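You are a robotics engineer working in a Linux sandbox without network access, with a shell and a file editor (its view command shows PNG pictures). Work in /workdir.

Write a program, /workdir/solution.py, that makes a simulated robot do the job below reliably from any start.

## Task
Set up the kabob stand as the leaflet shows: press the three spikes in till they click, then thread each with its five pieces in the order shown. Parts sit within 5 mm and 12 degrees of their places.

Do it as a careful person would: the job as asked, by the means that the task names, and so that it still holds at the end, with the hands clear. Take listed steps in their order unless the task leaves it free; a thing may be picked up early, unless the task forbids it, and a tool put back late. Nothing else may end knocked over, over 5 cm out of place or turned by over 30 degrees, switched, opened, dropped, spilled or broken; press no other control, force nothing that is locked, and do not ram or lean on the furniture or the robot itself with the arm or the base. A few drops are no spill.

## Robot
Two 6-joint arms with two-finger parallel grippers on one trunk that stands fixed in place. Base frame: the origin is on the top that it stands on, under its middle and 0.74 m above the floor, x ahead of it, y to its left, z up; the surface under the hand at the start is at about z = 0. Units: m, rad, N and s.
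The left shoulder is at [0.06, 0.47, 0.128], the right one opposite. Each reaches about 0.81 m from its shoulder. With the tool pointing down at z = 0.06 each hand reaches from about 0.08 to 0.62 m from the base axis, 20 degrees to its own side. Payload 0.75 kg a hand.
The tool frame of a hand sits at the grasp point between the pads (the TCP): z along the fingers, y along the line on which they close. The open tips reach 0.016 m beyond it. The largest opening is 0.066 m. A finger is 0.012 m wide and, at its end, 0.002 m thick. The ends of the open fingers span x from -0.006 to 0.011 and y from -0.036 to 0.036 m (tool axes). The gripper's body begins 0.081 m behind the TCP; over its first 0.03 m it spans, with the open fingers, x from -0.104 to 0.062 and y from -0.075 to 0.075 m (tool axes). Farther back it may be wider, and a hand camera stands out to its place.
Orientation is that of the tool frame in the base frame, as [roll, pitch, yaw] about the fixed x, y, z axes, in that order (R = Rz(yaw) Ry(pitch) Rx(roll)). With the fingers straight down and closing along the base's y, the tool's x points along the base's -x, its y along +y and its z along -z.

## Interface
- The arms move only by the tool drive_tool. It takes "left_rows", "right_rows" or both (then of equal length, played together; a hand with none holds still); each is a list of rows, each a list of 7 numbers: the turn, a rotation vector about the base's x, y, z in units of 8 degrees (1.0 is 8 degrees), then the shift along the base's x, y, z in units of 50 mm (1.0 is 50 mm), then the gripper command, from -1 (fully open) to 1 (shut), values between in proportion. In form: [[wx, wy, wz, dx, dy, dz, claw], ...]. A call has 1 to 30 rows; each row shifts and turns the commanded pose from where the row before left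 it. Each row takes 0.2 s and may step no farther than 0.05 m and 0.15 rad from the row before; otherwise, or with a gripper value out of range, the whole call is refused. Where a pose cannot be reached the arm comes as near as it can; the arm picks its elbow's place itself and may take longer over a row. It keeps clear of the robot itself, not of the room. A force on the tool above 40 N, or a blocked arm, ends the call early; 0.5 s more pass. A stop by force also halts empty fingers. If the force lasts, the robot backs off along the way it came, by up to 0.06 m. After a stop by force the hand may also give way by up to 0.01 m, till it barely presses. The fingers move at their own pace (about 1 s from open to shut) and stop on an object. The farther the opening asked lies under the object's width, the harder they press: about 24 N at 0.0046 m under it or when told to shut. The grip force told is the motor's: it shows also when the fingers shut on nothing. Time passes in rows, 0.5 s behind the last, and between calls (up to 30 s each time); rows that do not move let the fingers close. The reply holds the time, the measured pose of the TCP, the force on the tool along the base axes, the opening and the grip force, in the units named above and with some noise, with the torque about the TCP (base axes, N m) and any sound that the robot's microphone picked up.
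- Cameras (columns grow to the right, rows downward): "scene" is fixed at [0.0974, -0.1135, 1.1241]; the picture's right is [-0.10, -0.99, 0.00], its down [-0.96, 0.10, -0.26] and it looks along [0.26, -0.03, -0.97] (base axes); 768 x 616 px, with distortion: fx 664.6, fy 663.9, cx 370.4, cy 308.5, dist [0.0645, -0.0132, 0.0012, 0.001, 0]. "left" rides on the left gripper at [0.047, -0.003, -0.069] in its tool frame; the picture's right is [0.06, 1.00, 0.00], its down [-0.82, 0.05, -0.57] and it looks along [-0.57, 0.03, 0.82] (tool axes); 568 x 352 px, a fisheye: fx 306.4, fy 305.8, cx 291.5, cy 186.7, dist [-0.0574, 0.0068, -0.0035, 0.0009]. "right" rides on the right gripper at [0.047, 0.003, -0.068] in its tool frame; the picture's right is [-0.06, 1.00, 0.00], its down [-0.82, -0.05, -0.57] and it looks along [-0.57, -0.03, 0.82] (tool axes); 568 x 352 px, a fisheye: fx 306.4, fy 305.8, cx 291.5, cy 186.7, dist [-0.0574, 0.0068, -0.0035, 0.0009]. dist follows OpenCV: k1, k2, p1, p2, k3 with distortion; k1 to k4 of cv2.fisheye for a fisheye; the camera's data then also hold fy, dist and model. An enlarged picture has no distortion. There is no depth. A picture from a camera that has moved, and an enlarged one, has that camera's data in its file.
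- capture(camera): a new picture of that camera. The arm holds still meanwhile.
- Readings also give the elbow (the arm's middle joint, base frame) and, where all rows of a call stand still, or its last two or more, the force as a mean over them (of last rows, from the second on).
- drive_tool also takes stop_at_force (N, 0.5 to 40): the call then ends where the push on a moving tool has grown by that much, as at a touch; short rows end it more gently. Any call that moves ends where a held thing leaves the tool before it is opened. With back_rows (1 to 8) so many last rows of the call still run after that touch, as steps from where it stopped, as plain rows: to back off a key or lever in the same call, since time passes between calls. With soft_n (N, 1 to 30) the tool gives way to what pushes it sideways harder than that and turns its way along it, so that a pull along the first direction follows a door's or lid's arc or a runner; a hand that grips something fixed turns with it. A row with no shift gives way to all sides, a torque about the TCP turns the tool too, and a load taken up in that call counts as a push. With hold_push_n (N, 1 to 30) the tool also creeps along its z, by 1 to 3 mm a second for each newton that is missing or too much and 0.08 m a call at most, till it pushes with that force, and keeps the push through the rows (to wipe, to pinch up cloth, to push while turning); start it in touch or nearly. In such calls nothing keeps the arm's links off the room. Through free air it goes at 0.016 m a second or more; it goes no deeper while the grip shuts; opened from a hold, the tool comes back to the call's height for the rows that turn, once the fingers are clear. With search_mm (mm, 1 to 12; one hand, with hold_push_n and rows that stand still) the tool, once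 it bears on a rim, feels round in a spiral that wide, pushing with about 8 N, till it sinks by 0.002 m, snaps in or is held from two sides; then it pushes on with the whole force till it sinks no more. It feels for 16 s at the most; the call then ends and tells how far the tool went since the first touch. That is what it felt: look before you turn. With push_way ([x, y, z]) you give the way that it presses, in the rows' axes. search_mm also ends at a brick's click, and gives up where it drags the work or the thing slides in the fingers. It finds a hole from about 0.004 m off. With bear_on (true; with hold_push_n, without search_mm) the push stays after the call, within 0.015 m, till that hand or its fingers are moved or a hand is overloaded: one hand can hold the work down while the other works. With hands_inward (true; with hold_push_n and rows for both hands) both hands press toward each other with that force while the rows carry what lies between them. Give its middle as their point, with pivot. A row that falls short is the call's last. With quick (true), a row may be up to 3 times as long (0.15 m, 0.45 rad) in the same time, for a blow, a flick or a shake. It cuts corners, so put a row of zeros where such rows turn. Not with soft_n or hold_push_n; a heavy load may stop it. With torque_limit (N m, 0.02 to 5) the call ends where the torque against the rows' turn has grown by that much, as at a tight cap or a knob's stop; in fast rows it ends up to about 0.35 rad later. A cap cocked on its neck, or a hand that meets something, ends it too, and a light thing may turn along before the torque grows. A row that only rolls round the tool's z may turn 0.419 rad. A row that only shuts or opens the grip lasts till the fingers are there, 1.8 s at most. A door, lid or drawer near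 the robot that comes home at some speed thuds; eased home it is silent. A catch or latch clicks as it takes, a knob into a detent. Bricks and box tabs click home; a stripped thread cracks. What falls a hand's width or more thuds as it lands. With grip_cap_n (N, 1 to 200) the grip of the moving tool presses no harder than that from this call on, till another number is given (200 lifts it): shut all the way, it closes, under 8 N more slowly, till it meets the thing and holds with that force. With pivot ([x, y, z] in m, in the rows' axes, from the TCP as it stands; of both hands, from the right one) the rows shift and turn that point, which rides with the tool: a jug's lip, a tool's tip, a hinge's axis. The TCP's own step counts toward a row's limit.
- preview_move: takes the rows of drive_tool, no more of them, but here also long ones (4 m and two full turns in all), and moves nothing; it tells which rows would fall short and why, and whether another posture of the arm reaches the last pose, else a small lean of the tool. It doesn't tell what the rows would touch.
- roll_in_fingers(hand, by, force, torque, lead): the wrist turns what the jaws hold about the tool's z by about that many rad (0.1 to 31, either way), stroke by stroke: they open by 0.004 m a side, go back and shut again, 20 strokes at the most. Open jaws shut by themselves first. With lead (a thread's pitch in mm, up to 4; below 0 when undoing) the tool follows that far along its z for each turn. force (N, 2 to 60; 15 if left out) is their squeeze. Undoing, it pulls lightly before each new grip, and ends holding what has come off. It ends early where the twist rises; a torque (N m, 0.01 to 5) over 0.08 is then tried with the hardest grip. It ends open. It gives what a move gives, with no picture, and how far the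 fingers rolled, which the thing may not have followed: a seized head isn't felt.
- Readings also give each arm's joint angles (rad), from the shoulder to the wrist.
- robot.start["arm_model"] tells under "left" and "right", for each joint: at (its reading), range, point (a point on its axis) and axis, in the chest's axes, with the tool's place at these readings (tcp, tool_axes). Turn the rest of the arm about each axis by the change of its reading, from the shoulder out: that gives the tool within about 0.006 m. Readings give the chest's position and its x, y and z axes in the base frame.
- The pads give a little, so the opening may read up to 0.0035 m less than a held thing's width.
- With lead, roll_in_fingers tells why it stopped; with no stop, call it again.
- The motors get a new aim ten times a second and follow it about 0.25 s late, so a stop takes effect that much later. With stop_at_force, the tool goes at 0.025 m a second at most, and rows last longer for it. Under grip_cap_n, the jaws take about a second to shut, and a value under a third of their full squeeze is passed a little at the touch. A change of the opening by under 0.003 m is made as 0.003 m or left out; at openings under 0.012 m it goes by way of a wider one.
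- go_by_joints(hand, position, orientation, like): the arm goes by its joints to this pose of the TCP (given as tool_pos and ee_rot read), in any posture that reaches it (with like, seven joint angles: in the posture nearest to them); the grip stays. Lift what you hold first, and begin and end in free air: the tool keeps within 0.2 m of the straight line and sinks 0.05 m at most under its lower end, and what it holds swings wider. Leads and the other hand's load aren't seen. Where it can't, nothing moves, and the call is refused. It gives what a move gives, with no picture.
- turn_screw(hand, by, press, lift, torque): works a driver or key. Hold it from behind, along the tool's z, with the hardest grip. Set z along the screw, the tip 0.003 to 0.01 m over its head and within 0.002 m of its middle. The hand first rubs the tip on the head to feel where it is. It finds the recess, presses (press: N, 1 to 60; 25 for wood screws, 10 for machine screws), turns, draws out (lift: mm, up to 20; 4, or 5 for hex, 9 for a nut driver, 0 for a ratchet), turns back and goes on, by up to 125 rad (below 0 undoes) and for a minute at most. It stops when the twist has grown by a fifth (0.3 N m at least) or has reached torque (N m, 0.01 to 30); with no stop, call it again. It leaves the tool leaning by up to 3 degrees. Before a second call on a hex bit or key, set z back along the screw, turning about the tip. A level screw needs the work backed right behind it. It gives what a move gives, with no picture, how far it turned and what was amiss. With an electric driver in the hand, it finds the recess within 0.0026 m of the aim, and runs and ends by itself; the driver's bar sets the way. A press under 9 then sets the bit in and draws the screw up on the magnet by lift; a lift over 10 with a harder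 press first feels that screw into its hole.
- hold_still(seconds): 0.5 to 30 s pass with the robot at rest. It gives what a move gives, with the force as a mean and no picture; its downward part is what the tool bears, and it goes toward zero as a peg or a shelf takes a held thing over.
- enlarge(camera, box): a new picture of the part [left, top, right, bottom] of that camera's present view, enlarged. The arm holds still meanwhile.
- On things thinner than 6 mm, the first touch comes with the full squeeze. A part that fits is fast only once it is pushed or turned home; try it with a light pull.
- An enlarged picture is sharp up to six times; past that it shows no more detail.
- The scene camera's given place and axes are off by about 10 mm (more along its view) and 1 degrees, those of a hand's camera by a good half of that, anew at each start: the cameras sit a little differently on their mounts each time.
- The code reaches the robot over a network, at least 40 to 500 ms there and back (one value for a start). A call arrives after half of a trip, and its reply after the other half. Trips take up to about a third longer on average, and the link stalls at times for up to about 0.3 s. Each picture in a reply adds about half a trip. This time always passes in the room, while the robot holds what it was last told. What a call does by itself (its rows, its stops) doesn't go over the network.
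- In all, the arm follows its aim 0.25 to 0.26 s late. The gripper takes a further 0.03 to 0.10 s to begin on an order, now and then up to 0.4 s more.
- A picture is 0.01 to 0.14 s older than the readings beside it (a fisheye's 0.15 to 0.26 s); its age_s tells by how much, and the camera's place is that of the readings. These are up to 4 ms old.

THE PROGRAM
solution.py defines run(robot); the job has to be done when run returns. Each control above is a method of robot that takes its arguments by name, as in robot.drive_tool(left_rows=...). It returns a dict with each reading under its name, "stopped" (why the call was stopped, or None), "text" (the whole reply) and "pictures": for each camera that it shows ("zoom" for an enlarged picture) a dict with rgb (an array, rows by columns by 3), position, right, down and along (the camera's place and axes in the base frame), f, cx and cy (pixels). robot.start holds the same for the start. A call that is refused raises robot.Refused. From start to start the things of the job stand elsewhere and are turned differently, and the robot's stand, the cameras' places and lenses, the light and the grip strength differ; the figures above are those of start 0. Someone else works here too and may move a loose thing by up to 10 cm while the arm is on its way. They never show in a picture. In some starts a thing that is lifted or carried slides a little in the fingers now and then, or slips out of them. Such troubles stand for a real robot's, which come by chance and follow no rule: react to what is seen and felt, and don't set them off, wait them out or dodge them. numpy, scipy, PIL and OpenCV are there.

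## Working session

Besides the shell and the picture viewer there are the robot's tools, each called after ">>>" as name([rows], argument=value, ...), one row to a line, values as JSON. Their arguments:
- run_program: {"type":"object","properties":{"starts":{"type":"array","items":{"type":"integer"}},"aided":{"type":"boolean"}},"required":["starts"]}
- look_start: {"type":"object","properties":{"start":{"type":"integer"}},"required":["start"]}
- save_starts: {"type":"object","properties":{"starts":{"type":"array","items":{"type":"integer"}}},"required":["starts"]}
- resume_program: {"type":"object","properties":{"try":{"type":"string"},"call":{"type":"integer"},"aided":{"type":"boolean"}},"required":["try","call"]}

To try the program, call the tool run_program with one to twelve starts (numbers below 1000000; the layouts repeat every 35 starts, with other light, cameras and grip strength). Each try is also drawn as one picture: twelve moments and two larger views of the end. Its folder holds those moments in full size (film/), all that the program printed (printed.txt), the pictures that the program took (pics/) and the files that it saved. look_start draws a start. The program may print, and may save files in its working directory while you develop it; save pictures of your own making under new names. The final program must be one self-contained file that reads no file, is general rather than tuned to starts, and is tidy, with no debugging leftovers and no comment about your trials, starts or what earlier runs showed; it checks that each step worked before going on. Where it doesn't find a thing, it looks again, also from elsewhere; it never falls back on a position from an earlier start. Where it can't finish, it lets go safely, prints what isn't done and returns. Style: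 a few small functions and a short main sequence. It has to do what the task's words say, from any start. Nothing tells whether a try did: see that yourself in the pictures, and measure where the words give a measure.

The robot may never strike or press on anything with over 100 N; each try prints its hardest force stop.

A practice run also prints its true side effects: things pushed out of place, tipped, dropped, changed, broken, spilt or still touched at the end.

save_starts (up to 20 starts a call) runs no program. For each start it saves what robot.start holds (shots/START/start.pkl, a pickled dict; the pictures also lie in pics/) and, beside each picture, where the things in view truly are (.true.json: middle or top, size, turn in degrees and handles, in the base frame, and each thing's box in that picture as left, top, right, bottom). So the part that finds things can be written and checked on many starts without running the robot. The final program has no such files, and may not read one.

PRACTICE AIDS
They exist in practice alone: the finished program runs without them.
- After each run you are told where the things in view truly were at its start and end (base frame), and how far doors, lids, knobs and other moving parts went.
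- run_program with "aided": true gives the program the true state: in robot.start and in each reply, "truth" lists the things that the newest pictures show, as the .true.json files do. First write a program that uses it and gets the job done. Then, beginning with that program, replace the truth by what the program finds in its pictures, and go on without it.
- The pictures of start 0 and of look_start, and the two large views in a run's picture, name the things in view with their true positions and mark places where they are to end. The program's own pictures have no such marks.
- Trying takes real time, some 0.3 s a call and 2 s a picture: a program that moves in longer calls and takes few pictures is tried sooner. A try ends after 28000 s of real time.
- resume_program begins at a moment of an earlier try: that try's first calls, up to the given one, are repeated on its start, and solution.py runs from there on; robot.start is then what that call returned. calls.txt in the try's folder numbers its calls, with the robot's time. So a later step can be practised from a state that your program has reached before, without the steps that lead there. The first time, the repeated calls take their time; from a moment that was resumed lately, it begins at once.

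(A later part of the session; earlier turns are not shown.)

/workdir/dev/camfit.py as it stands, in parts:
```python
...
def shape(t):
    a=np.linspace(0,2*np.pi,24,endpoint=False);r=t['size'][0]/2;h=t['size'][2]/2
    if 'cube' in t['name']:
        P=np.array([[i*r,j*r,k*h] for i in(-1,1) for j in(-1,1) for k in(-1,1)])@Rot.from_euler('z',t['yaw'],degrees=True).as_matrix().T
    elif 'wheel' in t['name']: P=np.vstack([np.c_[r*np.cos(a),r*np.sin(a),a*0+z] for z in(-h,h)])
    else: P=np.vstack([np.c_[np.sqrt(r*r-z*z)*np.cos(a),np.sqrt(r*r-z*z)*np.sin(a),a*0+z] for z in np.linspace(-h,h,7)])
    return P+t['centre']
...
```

View /workdir/dev/a.png

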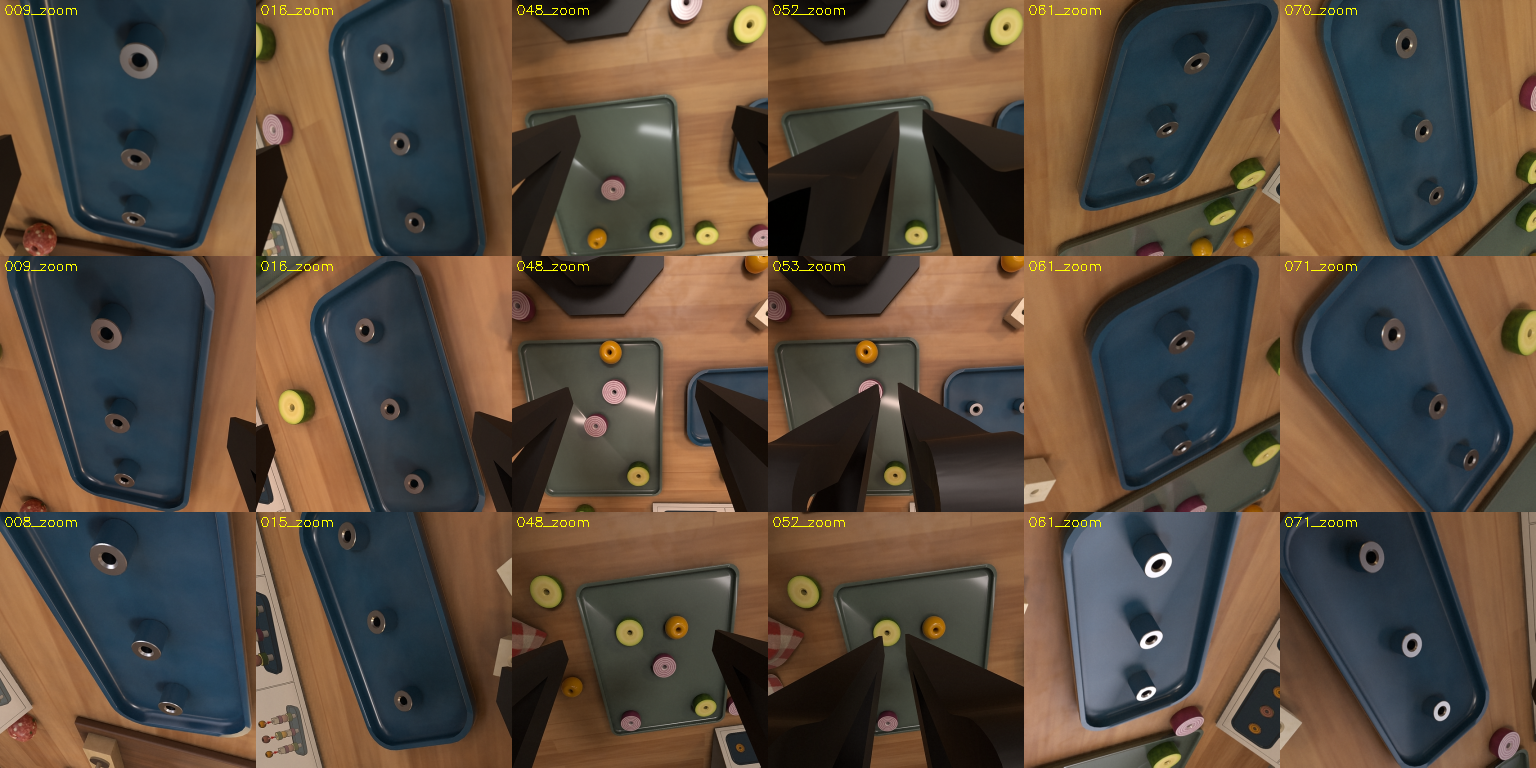

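```bash
cd /workdir/dev; cat > v1.py <<'E'
import numpy as np, cv2, pickle, sys
from scipy.spatial.transform import Rotation as Rot
from scipy.optimize import least_squares
np.set_printoptions(suppress=True,linewidth=200)
UP=np.array([0,0,1.])
def unit(v): return v/np.linalg.norm(v,axis=-1,keepdims=True)
def pose(p=(0,0,0),R=np.eye(3)):
    T=np.eye(4);T[:3,:3]=R;T[:3,3]=p;return T
def twist(x): return pose(x[:3],cv2.Rodrigues(np.array(x[3:6],float))[0])
def at(T,P): return np.asarray(P)@T[:3,:3].T+T[:3,3]
inv=np.linalg.inv
def circle(r,z=0,n=48):
    a=np.arange(n)*2*np.pi/n;return np.c_[r*np.cos(a),r*np.sin(a),np.full(n,z)]
class View:
    def __init__(s,pic,T=None):
        s.rgb=pic['rgb'].astype(np.float32);s.f=pic['f'];s.c=np.array([pic['cx'],pic['cy']])
        s.told=pose(pic['position'],Rot.from_matrix(np.c_[pic['right'],pic['down'],pic['along']]).as_matrix())
        s.T=s.told if T is None else T
    def px(s,P,T=None):
        X=at(inv(s.T if T is None else T),P);return X[...,:2]/np.maximum(X[...,2:],1e-3)*s.f+s.c
    def ray(s,uv):
        d=(np.asarray(uv)-s.c)/s.f;return unit(np.concatenate([d,np.ones_like(d[...,:1])],-1))@s.T[:3,:3].T
    def hit(s,uv,z):
        d=s.ray(uv);return s.T[:3,3]+d*(z-s.T[2,3])/d[...,2:]
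def sample(img,uv):
    return cv2.remap(img,uv.astype(np.float32),None,cv2.INTER_LINEAR,borderMode=cv2.BORDER_REPLICATE)
ZS=.024
def ring(r0,r1,n,cell):
    d=np.hypot(*np.mgrid[-n:n+1,-n:n+1])*cell;k=((d>=r0)&(d<r1)).astype(np.float32);return k/k.sum()
def sockets(v,guess):
    G=np.stack(np.meshgrid(np.arange(-.06,.06,.001),np.arange(-.06,.06,.001),[0.],indexing='ij'),-1)[:,:,0]
    out=[]
    for g in guess:
        im=np.log(sample(v.rgb,v.px(G+g))+10)
        f=lambda c,a,b:cv2.filter2D(c,-1,ring(a,b,18,.001))
        red=im[...,0];blue=im[...,2]-red
        sc=f(red,.0065,.010)-.7*f(red,.0115,.014)-.3*f(red,0,.004)-(f(blue,.012,.018)<.05)
        sc-=(np.hypot(G[...,0],G[...,1])>.04)*9
        k=np.unravel_index(sc.argmax(),sc.shape);p=G[k]+g;r=.0105
        for reach in (.003,.0015):
            n=circle(1);t=np.linspace(-reach,reach,21)
            prof=sample(v.rgb[...,0],v.px(p+n[:,None]*(r+t)[None,:,None]))
            gr=-np.gradient(prof,axis=1);w=np.clip(gr-.5*gr.max(1,keepdims=True),0,None)+1e-9;off=(w*t).sum(1)/w.sum(1)
            s=least_squares(lambda x:n[:,:2]@x[:2]+x[2]+x[3]*(n[:,0]**2-n[:,1]**2)+x[4]*n[:,0]*n[:,1]-off,np.zeros(5),loss='cauchy',f_scale=.0003)
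            p=p+np.r_[s.x[:2],0];r+=s.x[2]
        out.append((v.px(p),sc[k],r,np.median(abs(s.fun))))
    return out
def axes(m,q):
    T=np.eye(4);A=[];P=[]
    for j in (0,1,3,4,5,6):
        a=np.array(m['axis'][j]);p=np.array(m['point'][j])+[0,0,.128]
        A.append(T[:3,:3]@a);P.append(at(T,p));T=T@hinge(a,p,q[j]-m['at'][j])
    return np.array(A),np.array(P),T@pose(np.array(m['tcp'])+[0,0,.128],np.array(m['tool_axes']).T)
def hinge(a,p,ang):
    R=cv2.Rodrigues(a*ang)[0];return pose(p-R@p,R)
def bend(AP,x):
    A,P,T=AP;hand=at(T,[0,0,-.11]);fore=(P[2]+P[4])/2
    lever=lambda j,c:A[j]@np.cross(UP,c-P[j])
    tq=np.array([0,lever(1,hand)+.9*lever(1,fore)+.4*lever(1,P[2]),lever(2,hand)+.9*lever(2,fore),lever(3,hand)*3,lever(4,hand)*3,0])
    dq=x[:6]+np.r_[0,x[12:16],0]*tq+np.r_[0,0,0,x[16:18],0]*np.tanh(tq/.01)
    D=np.eye(4)
    for a,p,d in zip(A,P,dq): D=D@hinge(a,p,d)
    return D
if __name__=='__main__':
  for f in sys.argv[1:]:
    log=pickle.load(open(f,'rb'));AM=log[0]['start']['arm_model']
    pan=[t for t in log[0]['start']['truth'] if 'drip' in t['name']][0];a=np.radians(pan['yaw'])
    S=lambda y:np.array([[y[0]+k*y[4]*np.cos(y[2]),y[1]+k*y[4]*np.sin(y[2]),y[3]] for k in(-1,0,1)])
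    y0=np.r_[pan['centre'][:2],a,ZS,.08]
    for h in('right','left'):
        D=[]
        for e in log:
            if e['h']==h and e['tag']=='sock':
                v=View(e['cap']['pictures']['zoom']);o=sockets(v,S(y0));ok=np.array([k[1]>.2 and k[3]<.0004 and 15<k[0].min() and k[0].max()<553 for k in o])
                D.append((v,axes(AM[h],e['r'][h+'_joint angles']),np.array([k[0] for k in o]),ok,[k[2] for k in o]))
        print(f,h,'found',sum(d[3].sum() for d in D),'r',np.median([d[4] for d in D]))
        for name,free in(('j+m',list(range(12))),('sag',list(range(16))),('lash',list(range(18)))):
            def F(z):
                x=np.zeros(18);x[free]=z[5:];y=y0+z[:5];r=[]
                for v,AP,uv,ok,_ in D:
                    T=bend(AP,x)@v.told@twist(x[6:12]);r.append(((v.px(S(y),T)-uv)/v.f*np.linalg.norm(S(y)-T[:3,3],axis=1)[:,None])[ok].ravel()*1000)
                return np.r_[np.concatenate(r),x/np.r_[[.03]*6,[.005]*3,[.01]*3,[.03]*6]*.3,z[:5]/[.0004,.0004,.006,.01,.01]*.3]
            s=least_squares(F,np.zeros(5+len(free)),loss='soft_l1',f_scale=.5,x_scale=.01);x=np.zeros(18);x[free]=s.x[5:]
            print(' ',name,np.percentile(abs(s.fun[:-23]),[50,80,95]).round(2),np.degrees(x[:6]).round(1),(x[6:9]*1000).round(1),np.degrees(x[9:12]).round(1),np.degrees(x[12:]).round(1),(y0+s.x[:5])[3:].round(4))
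E
python3 v1.py ../runs/007_start{0,4,9}/log.pkl
```

```text
../runs/007_start0/log.pkl right found 48 r 0.01125805825286823
  j+m [0.2  0.56 1.1 ] [ 0.1 -0.4 -0.1 -0.7  1.   1.4] [-5.2  3.1  6.5] [ 0.  -0.5 -0.1] [0. 0. 0. 0. 0. 0.] [0.0293 0.0805]
  sag [0.22 0.49 1.11] [ 0.1 -0.5 -1.4 -0.7  1.   1.4] [-5.1  2.9  7.2] [ 0.  -0.5 -0.1] [ 0.3  3.   0.  -0.3  0.   0. ] [0.0286 0.0805]
  lash [0.2  0.5  1.13] [ 0.1 -0.3 -1.4 -0.7  1.   1.7] [-4.5  3.2  7.4] [ 0.1 -0.5 -0.1] [ 0.3  2.9 -0.6 -1.2  0.   0.1] [0.0279 0.0804]
../runs/007_start0/log.pkl left found 41 r 0.01039504521264795
  j+m [0.53 1.48 5.58] [-0.3 -1.3  1.5  2.6 -3.1  1. ] [-1.9 -6.8 10.7] [ 0.1 -0.1 -0.2] [0. 0. 0. 0. 0. 0.] [0.0312 0.0791]
  sag [0.47 1.29 5.65] [-0.4 -4.   1.9  2.7 -4.   0.7] [-0.4 -7.7 21.6] [ 0.7 -0.1 -0.3] [1.6 3.8 3.  3.  0.  0. ] [0.0249 0.0779]
  lash [0.39 1.23 5.55] [-0.4 -3.9  1.6  2.7 -4.   0.7] [ 0.8 -8.5 22.4] [ 0.6 -0.3 -0.4] [ 1.5  4.6  3.5  2.3 -0.1  0. ] [0.0243 0.0778]
../runs/007_start4/log.pkl right found 48 r 0.010677179248400677
  j+m [0.24 0.45 0.77] [-0.5  0.3 -0.6 -0.7  2.7 -1.6] [ 1.8 -0.8 -9.5] [-0.5  0.5  0. ] [0. 0. 0. 0. 0. 0.] [0.0265 0.0798]
  sag [0.25 0.47 0.68] [-0.6  0.1 -0.9 -0.7  2.5 -1.8] [  1.5   1.1 -11.5] [-0.3  0.4  0. ] [ 0.2  0.7 -1.7 -0.2  0.   0. ] [0.0287 0.0802]
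  lash [0.25 0.43 0.79] [-0.6 -0.  -1.  -0.7  2.5 -1.9] [  1.6   0.9 -11.3] [-0.3  0.4  0. ] [ 0.1  0.8 -1.5  0.1 -0.  -0. ] [0.0291 0.0802]
../runs/007_start4/log.pkl left found 45 r 0.010481947517223554
  j+m [0.27 0.72 1.44] [-0.1 -0.3  0.   0.6  0.  -5.2] [-7.7 -7.3  5.9] [-0.5 -0.1  0.8] [0. 0. 0. 0. 0. 0.] [0.029  0.0799]
  sag [0.3  0.76 1.33] [-0.1 -0.   0.5  0.6 -0.1 -5.3] [ -8.  -10.1   7.6] [-0.6 -0.   0.6] [-0.2 -0.8  1.5  1.6  0.   0. ] [0.0223 0.0795]
  lash [0.28 0.67 1.41] [-0.1  0.   1.2  0.6 -0.2 -5. ] [-8.2 -9.9  6.5] [-0.6 -0.1  0.7] [-0.2 -2.4  1.3  2.1  0.1  0.1] [0.021  0.0797]
../runs/007_start9/log.pkl right found 47 r 0.010408831461288421
  j+m [0.29 0.54 1.31] [ 1.4 -0.4  0.  -0.8 -3.2 -0.4] [ 0.4 -1.9  3.5] [-0.7  0.3  0.1] [0. 0. 0. 0. 0. 0.] [0.0297 0.08  ]
  sag [0.23 0.57 1.1 ] [ 1.3 -1.1 -3.2 -0.9 -3.2 -0. ] [ 1.5 -1.2  8.3] [-0.4  0.3  0.1] [ 1.4  8.5  0.3 -3.6  0.   0. ] [0.0267 0.0785]
  lash [0.22 0.57 1.13] [ 1.3 -1.1 -2.7 -0.9 -3.2 -0.1] [ 1.3 -1.9  9.8] [-0.4  0.3  0.1] [ 1.5  7.5  0.4 -2.8  0.1  0. ] [0.0256 0.0782]
../runs/007_start9/log.pkl left found 48 r 0.010349433851192335
  j+m [0.13 0.28 0.47] [ 0.1  0.2 -0.3  0.8 -0.9  0.7] [-0.5  5.5  2.3] [0.1 0.3 0.1] [0. 0. 0. 0. 0. 0.] [0.0259 0.0795]
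  sag [0.12 0.26 0.49] [-0.  -0.2 -0.3  0.8 -0.9  0.8] [-0.5  6.2  1.3] [0.1 0.3 0. ] [ 0.3  0.7 -0.  -0.8  0.   0. ] [0.0273 0.0793]
  lash [0.11 0.28 0.46] [-0.  -0.2 -0.3  0.8 -0.9  0.8] [-0.5  6.3  1.3] [0.1 0.3 0. ] [ 0.3  0.6 -0.  -0.8 -0.  -0. ] [0.0272 0.0793]
```

```bash
cd /workdir/dev; cat > t.py <<'E'
from v1 import *
rows=[]
for f,h in (('0','left'),('0','right'),('4','left'),('9','right')):
    log=pickle.load(open(f'../runs/007_start{f}/log.pkl','rb'))
    pan=[t for t in log[0]['start']['truth'] if 'drip' in t['name']][0];a=np.radians(pan['yaw']);y=pan['centre']
    S=np.array([[y[0]+k*.08*np.cos(a),y[1]+k*.08*np.sin(a),ZS] for k in(-1,0,1)]);row=[]
    for e in [e for e in log if e['h']==h and e['tag']=='sock'][:10]:
        v=View(e['cap']['pictures']['zoom']);col=[]
        for o in sockets(v,S)[::2]:
            p=v.hit(o[0],ZS);G=np.stack(np.meshgrid(np.arange(-.018,.018,.00024),np.arange(-.018,.018,.00024),[0.],indexing='ij'),-1)[:,:,0]
            im=np.clip(sample(v.rgb,v.px(G+p))*1.6,0,255).astype(np.uint8)
            for q in circle(o[2],n=16): cv2.circle(im,(int(75+q[1]/.00024),int(75+q[0]/.00024)),1,(0,255,0))
            col.append(im)
        row.append(np.vstack(col))
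    rows.append(np.hstack(row))
cv2.imwrite('a.png',np.vstack(rows)[:,:,::-1])
E
python3 t.py
```

```text
(no output)
```

View /workdir/dev/a.png

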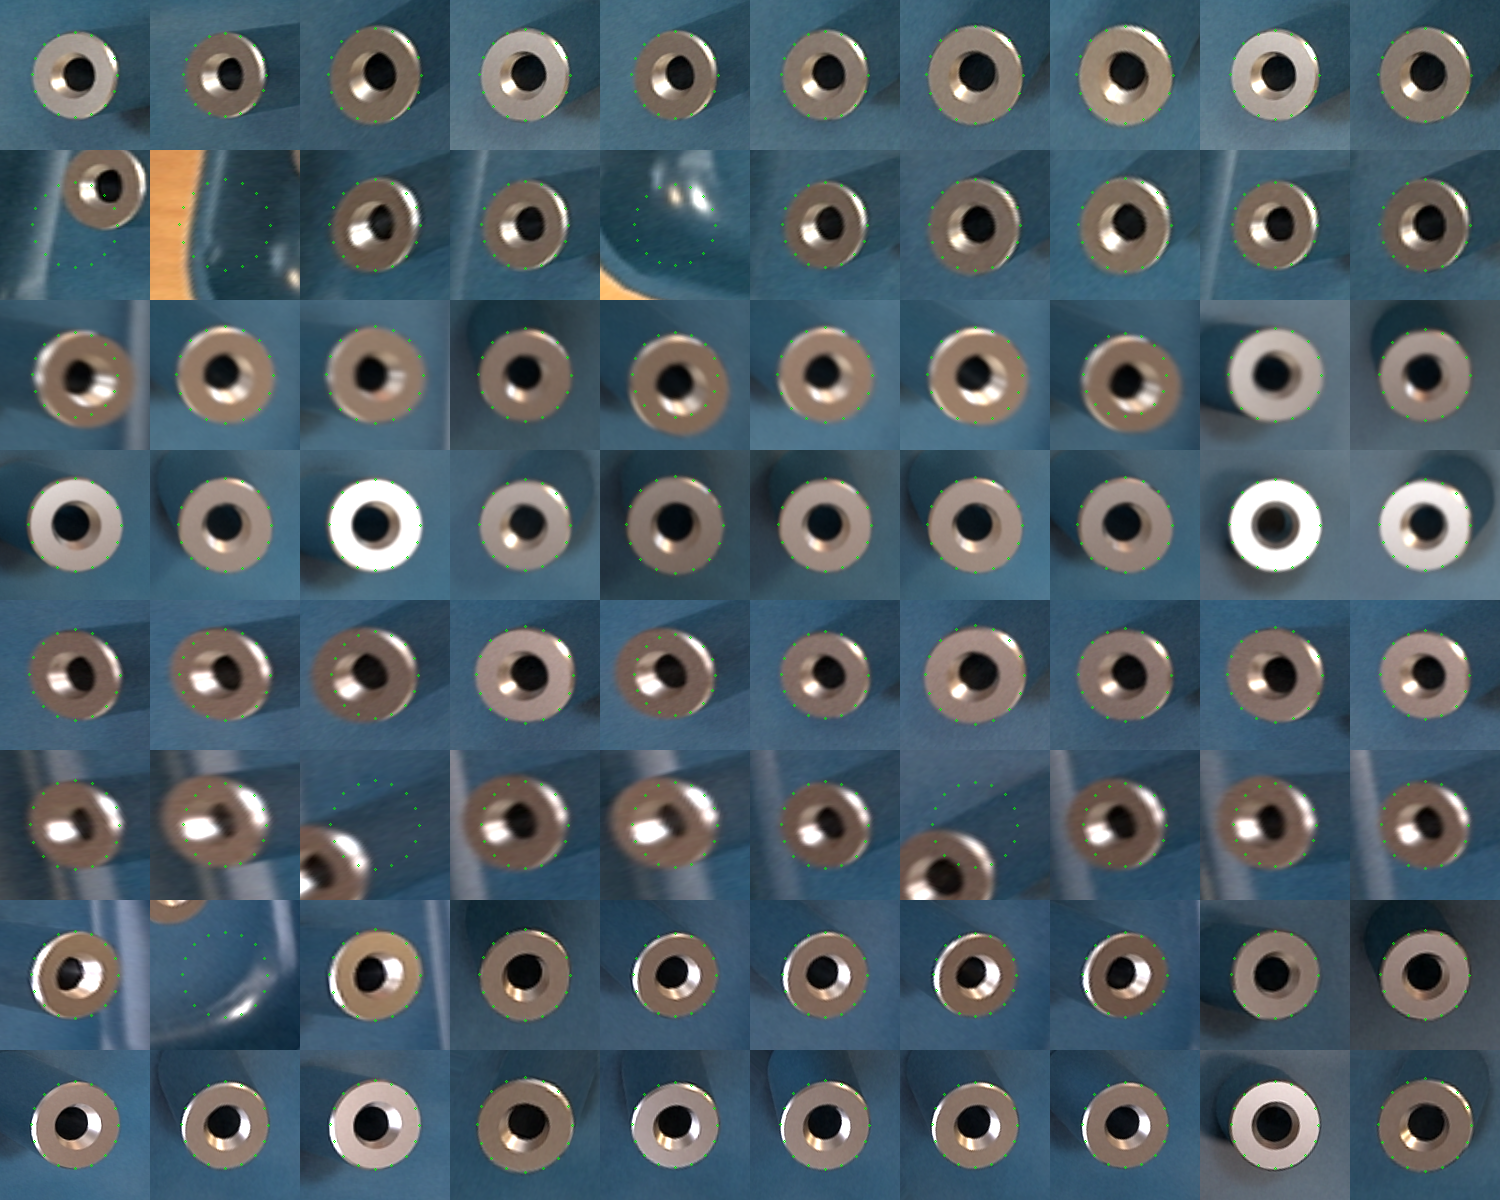

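```bash
cd /workdir/dev; cat > t.py <<'E'
from v1 import *
rows=[]
for f in ('0','4','9'):
  log=pickle.load(open(f'../runs/007_start{f}/log.pkl','rb'));row=[]
  for h in ('right','left'):
    for e in [e for e in log if e['h']==h and e['tag']=='tips']:
        v=View(e['cap']['pictures']['zoom']);Tt=pose(e['r'][h+'_tool_pos'],Rot.from_euler('xyz',e['r'][h+'_ee_rot']).as_matrix())
        w=e['r'][h+'_width']
        if w<.02: continue
        for s in(-1,1):
            q=v.px(at(Tt,[.004,s*w/2,.016])).round()
            im=cv2.getRectSubPix(np.clip(v.rgb*1.8,0,255).astype(np.uint8),(180,180),tuple(q+[0,20]));cv2.circle(im,(90,70),2,(0,255,0));row.append(im)
        print(f,h,w,v.f,end='; ')
  rows.append(np.hstack(row))
cv2.imwrite('a.png',np.vstack(rows)[:,:,::-1])
E
python3 t.py
```

```text
0 right 0.0659 444.5; 0 right 0.0329 444.5; 0 left 0.0659 444.5; 0 left 0.0329 444.5; 4 right 0.066 444.5; 4 right 0.033 444.5; 4 left 0.066 444.5; 4 left 0.033 444.5; 9 right 0.0659 444.5; 9 right 0.033 444.5; 9 left 0.0659 444.5; 9 left 0.033 444.5; 
```

View /workdir/dev/a.png

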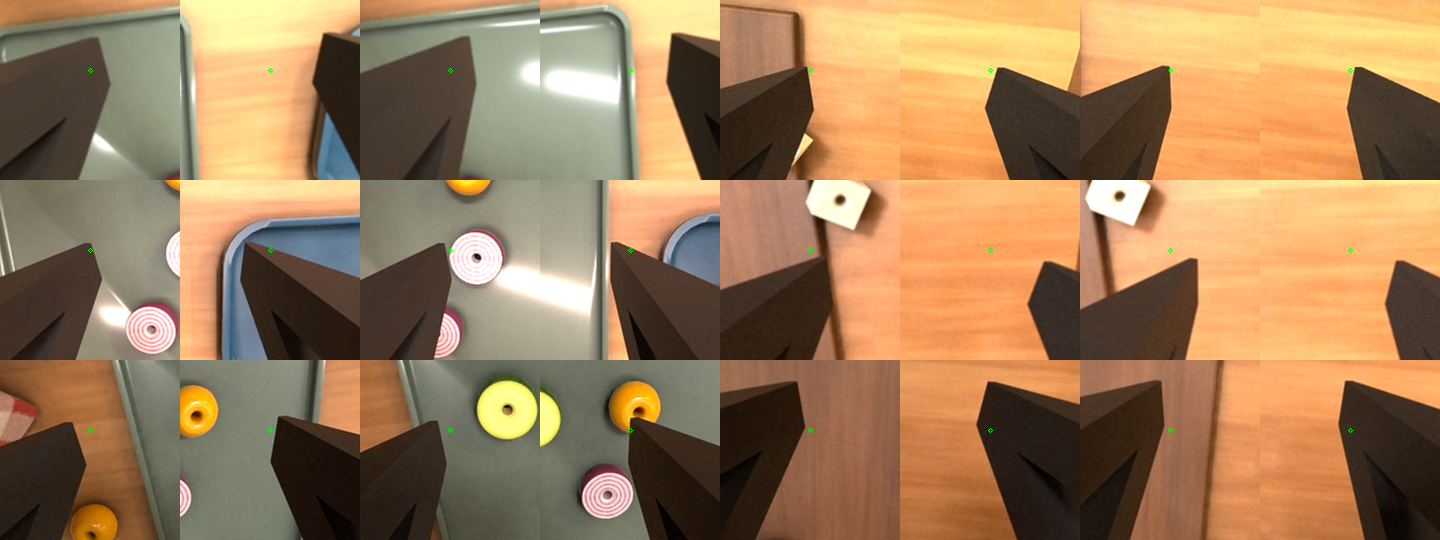

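```bash
mkdir -p /workdir/src; cd /workdir/src; cat > 10_geometry.py <<'E'
import cv2
import numpy as np
from numpy.linalg import inv, norm
from scipy.optimize import least_squares
from scipy.spatial.transform import Rotation

UP = np.array([0.0, 0.0, 1.0])
SOCKET_Z, SOCKET_R, SOCKET_GAP = 0.026, 0.0108, 0.08
COLLAR_R, RACK_GAP, RACK_Z = 0.013, 0.07, 0.034
OPEN, FINGER_END, HAND_LENGTH = 0.066, 0.016, 0.2
REACH, TRAVEL_Z = 0.595, 0.235


class Trouble(Exception):
    """A step did not work."""


# ---------------------------------------------------------------- geometry

def unit(v):
    return v / np.maximum(norm(v, axis=-1, keepdims=True), 1e-9)


def wrap(angle, period=2 * np.pi):
    return (angle + period / 2) % period - period / 2


def bearing(v):
    return np.arctan2(v[1], v[0])


def level(angle):
    return np.array([np.cos(angle), np.sin(angle), 0.0])


def pose(p=(0, 0, 0), R=np.eye(3)):
    T = np.eye(4)
    T[:3, :3], T[:3, 3] = R, p
    return T


def turn(vector):
    return cv2.Rodrigues(np.array(vector, float))[0]


def turn_between(A, B):
    """Rotation vector that takes the axes of pose A to those of pose B."""
    return Rotation.from_matrix(B[:3, :3] @ A[:3, :3].T).as_rotvec()


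def hinge(point, vector):
    return pose(point - turn(vector) @ point, turn(vector))


def at(T, points):
    return np.asarray(points) @ T[:3, :3].T + T[:3, 3]


def moved(T, shift):
    return pose(shift) @ T


def attitude(heading, tilt, roll=0.0):
    """Tool axes with the fingers leaning from straight down toward the heading."""
    return Rotation.from_euler("ZYX", [heading, -tilt, roll]).as_matrix() @ np.diag([-1.0, 1, -1])


def angles_of(T):
    return Rotation.from_matrix(T[:3, :3] @ np.diag([-1.0, 1, -1])).as_euler("ZYX") * [1, -1, 1]


def circle(radius, z=0.0, count=48):
    a = np.arange(count) * 2 * np.pi / count
    return np.c_[radius * np.cos(a), radius * np.sin(a), np.full(count, z)]


E
cat > 20_view.py <<'E'
# ---------------------------------------------------------------- pictures

def camera_pose(picture):
    axes = np.c_[picture["right"], picture["down"], picture["along"]]
    return pose(picture["position"], Rotation.from_matrix(axes).as_matrix())


def sample(image, pixels):
    return cv2.remap(image, np.float32(pixels), None, cv2.INTER_LINEAR, borderMode=cv2.BORDER_REPLICATE)


class View:
    """An enlarged picture, with its colours as log(R/G), log(B/G) and log brightness."""

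    def __init__(self, picture):
        self.rgb = np.float32(picture["rgb"])
        logs = np.log(cv2.GaussianBlur(self.rgb, (0, 0), 0.8) + 6)
        self.hue = np.dstack([logs[..., 0] - logs[..., 1], logs[..., 2] - logs[..., 1], logs.mean(2)])
        self.f, self.middle = picture["f"], np.array([picture["cx"], picture["cy"]])
        self.T = self.told = camera_pose(picture)

    def pixels(self, points):
        X = at(inv(self.T), points)
        return X[..., :2] / np.maximum(X[..., 2:], 1e-3) * self.f + self.middle

    def rays(self, pixels):
        d = (np.asarray(pixels) - self.middle) / self.f
        return unit(np.concatenate([d, np.ones_like(d[..., :1])], -1)) @ self.T[:3, :3].T

    def on_level(self, pixels, z):
        d = self.rays(pixels)
        return self.T[:3, 3] + d * (z - self.T[2, 3]) / d[..., 2:]

    def shows(self, points, margin=3):
        q = self.pixels(points)
        return ((q > margin) & (q < np.array(self.rgb.shape[1::-1]) - margin)).all(-1)

    def scale(self, point):
        """Pixels per metre at a point."""
        return self.f / max(at(inv(self.T), point)[2], 0.02)


def outline(view, T, part, count):
    """Points spread round the outline of a convex part, and the outward normals of their pixels."""
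    q = view.pixels(at(T, part))
    a = cv2.convexHull(np.float32(q), returnPoints=False)[:, 0]
    b = np.roll(a, -1)
    lengths = norm(q[b] - q[a], axis=1)
    ends = np.cumsum(lengths)
    s = (np.arange(count) + 0.5) / count * ends[-1]
    k = np.searchsorted(ends, s)
    share = ((ends[k] - s) / lengths[k])[:, None]
    return part[a[k]] * share + part[b[k]] * (1 - share), unit(q[b] - q[a])[k] @ [[0, -1], [1, 0]]


def steps(image, pixels, normals, reach):
    """Offset along each normal at which the image falls most, and how much it falls there."""
    t = np.linspace(-1.5, 1.5, 37) * reach
    profile = sample(image, pixels[:, None] + normals[:, None] * t[:, None])
    kernel = np.r_[np.linspace(0.3, 1, 5), 0, -np.linspace(1, 0.3, 5)][None] / 3.25
    fall = cv2.filter2D(profile, -1, kernel, borderType=cv2.BORDER_REPLICATE)
    fall = fall if fall.ndim == 2 else norm(fall, axis=2)
    k = (fall * np.exp(-0.3 * (t / reach) ** 2))[:, 5:-5].argmax(1) + 5
    before, best, after = (fall[np.arange(len(k)), k + d] for d in (-1, 0, 1))
    between = np.clip((after - before) / np.maximum(2 * (2 * best - before - after), 1e-6), -1, 1)
    return t[k] + between * (t[1] - t[0]), best


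def nudged(T, x):
    return pose(T[:3, 3] + x[:3], turn(x[3:]) @ T[:3, :3])


def fit(edges_at, start, spread, reaches):
    """Refine a pose until its edges lie on those in the pictures; also gives the share that do.

    edges_at(T) lists (view, image, contrast, model points, normals); spread is the prior's width."""
    x = np.zeros(6)
    for reach in reaches:
        found = []
        for view, image, contrast, points, normals in edges_at(nudged(start, x)):
            world = at(nudged(start, x), points)
            q, scale = view.pixels(world), view.scale(world.mean(0))
            offset, fall = steps(image, q, normals, max(reach * scale, 3))
            weight = np.clip(fall / contrast, 0, 1) * view.shows(world)
            found.append((view, points, normals, q + normals * offset[:, None], scale, weight))
        weight = np.concatenate([f[5] for f in found])

        def misses(y):
            T = nudged(start, y)
            return np.concatenate([((v.pixels(at(T, p)) - q) * n).sum(1) / s for v, p, n, q, s, _ in found])

        for width in (reach, reach / 2, reach / 4, reach / 4):
            miss = misses(x)
            slope = np.array([misses(x + d) - miss for d in np.eye(6) * 1e-4]).T / 1e-4
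            w = weight / (1 + (miss / width) ** 2) ** 2 / 0.001 ** 2
            prior = 1 / np.square(spread)
            x -= np.linalg.solve(slope.T * w @ slope + np.diag(prior), slope.T @ (w * miss) + prior * x)
    return nudged(start, x), np.mean(weight * (abs(misses(x)) < 0.0008))


def grid(middle, half, cell):
    steps_ = np.arange(-half, half, cell)
    return middle + np.stack(np.meshgrid(steps_, steps_, [0.0], indexing="ij"), -1)[:, :, 0]


def ring_mean(image, inner, outer, cell):
    n = int(outer / cell) + 1
    d = np.hypot(*np.mgrid[-n:n + 1, -n:n + 1]) * cell
    kernel = np.float32((d >= inner) & (d < outer))
    return cv2.filter2D(image, -1, kernel / kernel.sum())


def socket_score(hue, cell):
    redness = np.clip(hue[..., 0] - hue[..., 1], -0.7, 0.1)
    return ring_mean(redness, 0.006, 0.010, cell) - ring_mean(redness, 0.012, 0.017, cell) \
        - 2 * np.maximum(ring_mean(redness, 0.013, 0.028, cell), -0.15) - 0.3


def collar_score(hue, cell):
    blueness = np.clip(hue[..., 1], -0.6, -0.1)
    around = ring_mean(blueness, 0.014, 0.018, cell)
    return np.minimum(ring_mean(blueness, 0.005, 0.012, cell) - around, -0.2 - around)


def find_row(view, middle, half, score_of, gap, slack):
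    """Three round things in a row across the table, right to left, and how clearly they show."""
    cell = 0.002
    points = grid(middle, half, cell)
    score = score_of(sample(view.hue, view.pixels(points)), cell)
    score[~view.shows(points)] = -1
    n = int(slack / cell)
    loose = cv2.dilate(score, np.ones((2 * n + 1, 2 * n + 1)))
    best = (-9, None)
    for angle in np.radians(np.arange(45, 136, 3)):
        d = np.round(level(angle)[:2] * gap / cell).astype(int)
        three = np.array([loose, np.roll(loose, d, (0, 1)), np.roll(loose, -d, (0, 1))])
        total = (three.min(0) + three.mean(0)) / 2
        k = np.array(np.unravel_index(total.argmax(), total.shape))
        best = max(best, (total.max(), [k - d, k, k + d]), key=lambda b: b[0])
    row = []
    for i, j in best[1]:
        near = (abs(np.indices(score.shape) - np.array([i, j])[:, None, None]) <= n + 1).all(0)
        row.append(points[np.unravel_index(np.where(near, score, -9).argmax(), score.shape)])
    return np.array(row), best[0]


def fit_socket(view, near):
    rim = circle(SOCKET_R)
    redness = np.clip(view.hue[..., 0] - view.hue[..., 1], -1, 0.1)
    T, share = fit(lambda T: [(view, redness, 0.1, *outline(view, T, rim, 40))], pose(near),
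                   [0.01] * 3 + [0.1] * 3, [0.004, 0.002, 0.001])
    return T[:3, 3], share


E
cat > 30_arm.py <<'E'
# ---------------------------------------------------------------- the arms

class Arm:
    """One arm, moved and read in true poses: its readings are mended by a fitted error model."""

    def __init__(self, robot, name):
        self.robot, self.name, self.opening = robot, name, OPEN
        self.model = robot.start["arm_model"][name]
        self.chest = np.array(robot.start["chest position"])
        self.shoulder = self.chest + self.model["point"][1]
        self.errors = np.zeros(12)  # six joint offsets, then the camera's shift and turn on its mount
        self.take(robot.start)
        self.lens = robot.start["pictures"][name]
        self.mount = inv(self.told) @ camera_pose(self.lens)

    def take(self, reply):
        self.reply = reply
        self.width = reply[self.name + "_width"]
        self.told = pose(reply[self.name + "_tool_pos"],
                         Rotation.from_euler("xyz", reply[self.name + "_ee_rot"]).as_matrix())
        self.joints, T = [], np.eye(4)
        for j in (0, 1, 3, 4, 5, 6):
            point, axis = self.chest + self.model["point"][j], np.array(self.model["axis"][j])
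            self.joints.append((at(T, point), T[:3, :3] @ axis))
            T = T @ hinge(point, axis * (reply[self.name + "_joint angles"][j] - self.model["at"][j]))

    def bend(self, joints):
        T = np.eye(4)
        for (point, axis), offset in zip(joints, self.errors):
            T = T @ hinge(point, axis * offset)
        return T

    def true_camera(self, joints, told):
        return self.bend(joints) @ told @ pose(self.errors[6:9], turn(self.errors[9:]))

    @property
    def tool(self):
        return self.bend(self.joints) @ self.told

    @property
    def camera(self):
        return self.true_camera(self.joints, self.told @ self.mount)

    def enlarge(self, box):
        view = View(self.robot.enlarge(camera=self.name, box=[float(b) for b in box])["pictures"]["zoom"])
        view.joints = self.joints
        view.T = self.true_camera(self.joints, view.told)
        return view

    def look(self, points, margin):
        """An enlarged picture of these points and a margin (rad) round them."""
        X = at(inv(self.camera), np.reshape(points, (-1, 3)))
        off_axis = np.arctan2(norm(X[:, :2], axis=1), X[:, 2])[:, None]
        q = unit(X[:, :2]) * off_axis * self.lens["f"] + [self.lens["cx"], self.lens["cy"]]
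        size, pad = np.array(self.lens["rgb"].shape[1::-1]), margin * self.lens["f"]
        return self.enlarge(np.r_[np.clip(q.min(0) - pad, 0, size - 40), np.clip(q.max(0) + pad, 40, size)])

    def drive(self, path, pace=0.04, rest=0, **options):
        """Go through these poses, at most `pace` a row. Gives the reason if the robot stopped early."""
        rows, last, claw = [], self.tool, float(np.clip(1 - 2 * self.opening / OPEN, -1, 1))
        unbend = self.bend(self.joints)[:3, :3]
        for T in path:
            shift, spin = T[:3, 3] - last[:3, 3], turn_between(last, T) @ unbend
            n = int(max(norm(shift) / pace, norm(spin) / min(0.14, 5 * pace))) + 1
            rows += [[*map(float, np.r_[spin / np.radians(8), shift / 0.05] / n), claw]] * n
            last = T
        rows += [[0.0] * 6 + [claw]] * rest
        for k in range(0, len(rows), 30):
            self.take(self.robot.drive_tool(**{self.name + "_rows": rows[k:k + 30]}, **options))
            if self.reply["stopped"]:
                return self.reply["stopped"]
        return None

    def settle(self, T, within=0.001, pace=0.02, tries=6):
        """Close in on a pose; friction holds the arm back, so it takes some goes."""
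        for _ in range(tries):
            if norm(T[:3, 3] - self.tool[:3, 3]) < within and norm(turn_between(self.tool, T)) < 0.012 + 3 * within:
                return True
            if self.drive([T], pace):
                return False
        return False

    def grip(self, opening, cap=None):
        self.opening = opening
        self.drive([], rest=3 if cap else 1, **({"grip_cap_n": cap} if cap else {}))

    def wrist(self, T):
        return at(T, [0, 0, -HAND_LENGTH]) - self.shoulder

    def polar(self, T):
        d = T[:3, 3] - self.shoulder
        heading, tilt, roll = angles_of(T)
        return np.array([bearing(d), norm(d[:2]), T[2, 3], wrap(heading - bearing(d)), tilt, roll])

    def from_polar(self, x):
        """The pose for polar values, drawn in toward the shoulder until it is within reach."""
        R = attitude(x[0] + x[3], x[4], x[5])
        for radius in np.arange(x[1], 0, -0.003):
            T = pose(self.shoulder * [1, 1, 0] + radius * level(x[0]) + x[2] * UP, R)
            if norm(self.wrist(T)) < REACH:
                break
        return T

    def swing(self, T):
        """Poses on an arc round the shoulder, from here to T."""
        a, b = self.polar(self.tool), self.polar(T)
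        n = int(np.max(abs(b - a) / [0.06, 0.035, 0.035, 0.07, 0.1, 0.1])) + 1
        return [self.from_polar(a + (b - a) * k / n) for k in range(1, n + 1)]

    def go(self, T, within=0.004):
        if self.drive(self.swing(T), rest=1):
            raise Trouble(f"the {self.name} arm was stopped on its way")
        self.settle(self.from_polar(self.polar(T)), within, tries=4)

    def rise(self, z=TRAVEL_Z):
        if self.tool[2, 3] < z - 0.01:
            self.drive(self.swing(moved(self.tool, (z - self.tool[2, 3]) * UP)))

    def park(self):
        self.rise()
        self.drive(self.swing(pose([0.25, 0.95 * self.shoulder[1], 0.28], attitude(0, 0))), rest=1)


E
cat > 40_calib.py <<'E'
# ---------------------------------------------------------------- calibration

# per view: swing round the shoulder, distance drawn back, height, turn about the line of sight
CALIBRATION_VIEWS = [(0, 0.12, 0.27, 0), (0.25, 0.08, 0.24, 0.8), (0.3, 0.2, 0.3, -0.5), (0, 0.22, 0.24, 0.6),
                     (-0.3, 0.2, 0.3, 0.6), (-0.25, 0.08, 0.24, -0.8), (0, 0.0, 0.29, -0.6), (0, 0.0, 0.235, 0.7)]
FINGER_CORNERS = np.array([[0.006, -0.0335, FINGER_END], [0.006, 0.0335, FINGER_END]])


def socket_row(pan):
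    """The three sockets, right to left, of a pan at (x, y, direction of its long side)."""
    return np.r_[pan[:2], SOCKET_Z] + np.outer([-1, 0, 1], level(pan[2])) * SOCKET_GAP


def row_pose(row):
    return np.r_[row.mean(0)[:2], bearing(row[2] - row[0])]


def facing(arm, place, target, spin):
    """The tool at a place with the target in the free part of its camera's picture."""
    z = unit(target - place)
    y = unit(np.cross(level(bearing(target - arm.shoulder)), z))
    return pose(place, np.c_[np.cross(y, z), y, z] @ turn(spin * UP) @ turn([0, 0.25, 0]))


def finger_corners(views):
    """Pixels of the two finger ends: they stay dark while the background changes."""
    red = cv2.GaussianBlur(np.sort([v.rgb[..., 0] for v in views], 0)[-2], (0, 0), 1)
    dark = np.uint8(red < (np.percentile(red[-60:], 30) + np.median(red[:150])) / 2)
    labels = cv2.connectedComponents(cv2.morphologyEx(dark, cv2.MORPH_OPEN, np.ones((3, 3))))[1]
    corners, half = [], red.shape[1] // 2
    for columns, inward in ((slice(0, half), 1), (slice(half, None), -1)):
        low = labels[-150:, columns]
        y, x = np.nonzero(labels == np.bincount(low[low > 0]).argmax())
        ahead = 0.7 * inward * x - y
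        best = ahead > ahead.max() - 1.5
        corners.append([x[best].mean(), y[best].mean()])
    return np.array(corners)


def solve_errors(arm, sights, fingers, pan, pan_spread):
    """Fit the arm's error model and the pan's place to the sockets and finger ends that were seen."""
    spread = np.r_[[0.015] * 3, [0.04] * 3, [0.006] * 3, [0.008] * 3, pan_spread]

    def misses(x):
        arm.errors, out = x[:12], [x / spread * 0.4]
        for view, index, q in sights:
            view.T, socket = arm.true_camera(view.joints, view.told), socket_row(pan + x[12:])[index]
            out.append((view.pixels(socket) - q) / view.scale(socket) * 1000)
        for view, q in fingers:
            view.T = arm.mount @ pose(x[6:9], turn(x[9:12]))
            out.append((view.pixels(FINGER_CORNERS) - q).ravel() / view.scale(FINGER_CORNERS[0]) * 2000)
        return np.concatenate(out)

    best = least_squares(misses, np.r_[arm.errors, 0, 0, 0], loss="soft_l1", f_scale=0.5, x_scale=spread)
    return pan + best.x[12:], abs(misses(best.x)[15:])


def calibrate(arm, pan, pan_spread):
    """Look at the sockets from several sides to learn the arm's errors; gives the pan's mended place."""
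    sights, backgrounds, middle = [], [], socket_row(pan)[1]
    d = middle - arm.shoulder
    for swing, back, z, spin in CALIBRATION_VIEWS:
        place = arm.shoulder * [1, 1, 0] + max(min(norm(d[:2]), 0.52) - back, 0.2) * level(bearing(d) + swing)
        place = np.r_[np.clip(place[0], 0.17, 0.4), place[1], z]
        arm.go(facing(arm, place, middle, spin), within=0.02)
        backgrounds.append(arm.enlarge([130, 60, 450, 240]))
        view = arm.look(socket_row(pan), 0.1 if sights else 0.2)
        row, score = find_row(view, middle, 0.2, socket_score, SOCKET_GAP, 0.006 if sights else 0.02)
        for index, near in enumerate(row if score > 0.1 else []):
            socket, share = fit_socket(view, near)
            if share > 0.7:
                sights.append((view, index, view.pixels(socket)))
        solve_errors(arm, sights, [], pan, pan_spread)
    dbg('sockets only', arm.name, len(sights), np.degrees(arm.errors[:6]).round(1), (arm.errors[6:9] * 1000).round(1), np.degrees(arm.errors[9:]).round(1))
    pan, miss = solve_errors(arm, sights, [(backgrounds[0], finger_corners(backgrounds))], pan, pan_spread)
    dbg('with fingers', np.degrees(arm.errors[:6]).round(1), (arm.errors[6:9] * 1000).round(1), np.degrees(arm.errors[9:]).round(1), 'miss', np.percentile(miss[:-4], [50, 80, 100]).round(2), miss[-4:].round(2), pan.round(4))
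    if len(sights) < 10 or np.median(miss) > 1:
        raise Trouble(f"the {arm.name} arm could not be calibrated on the pan's sockets")
    return pan


def scene_view(robot, points=None, margin=0):
    """The fixed camera's whole view, or the part round some points."""
    lens = robot.start["pictures"]["scene"]
    size = np.array(lens["rgb"].shape[1::-1])
    box = np.r_[0, 0, size]
    if points is not None:
        X = at(inv(camera_pose(lens)), np.reshape(points, (-1, 3)))
        q, pad = X[:, :2] / X[:, 2:] * lens["f"] + [lens["cx"], lens["cy"]], margin * lens["f"] / X[:, 2].mean()
        box = np.r_[np.clip(q.min(0) - pad, 0, size - 60), np.clip(q.max(0) + pad, 60, size)]
    return View(robot.enlarge(camera="scene", box=[float(b) for b in box])["pictures"]["zoom"])


E
cat > 05_dbg.py <<'E'
import pickle
def dbg(*a): print(*a, flush=True)
E
cat > /workdir/build.sh <<'E'
#!/bin/bash
# build.sh [extra files]: concatenates src/NN_*.py and extras into solution.py
cd /workdir; cat src/[0-8][0-9]_*.py "$@" > solution.py; python3 -m py_compile solution.py
E
chmod +x /workdir/build.sh; cat > /workdir/dev/exp1.py <<'E'
def run(robot):
    np.set_printoptions(suppress=True,linewidth=200)
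    L,R=Arm(robot,'left'),Arm(robot,'right')
    for a in (L,R): a.rise(.26);a.park()
    v=scene_view(robot)
    row,sc=find_row(v,np.array([.4,0,SOCKET_Z]),.45,socket_score,SOCKET_GAP,.004)
    pan=row_pose(row);dbg('scene pan',pan.round(3),sc)
    rk,sc=find_row(v,np.array([.45,pan[1]+.3,RACK_Z]),.25,collar_score,RACK_GAP,.004);dbg('rack',rk.round(3).tolist(),sc)
    spread=[.015,.015,.03]
    for a in sorted((L,R),key=lambda a:abs(a.shoulder[1]-pan[1])):
        pan=calibrate(a,pan,spread);spread=[.001,.001,.003];a.park()
    t=[t for t in robot.start['truth'] if 'drip' in t['name']][0];dbg('true',t['centre'],np.radians(t['yaw']+180))
E
cd /workdir; ./build.sh dev/exp1.py
```

```text
(no output)
```

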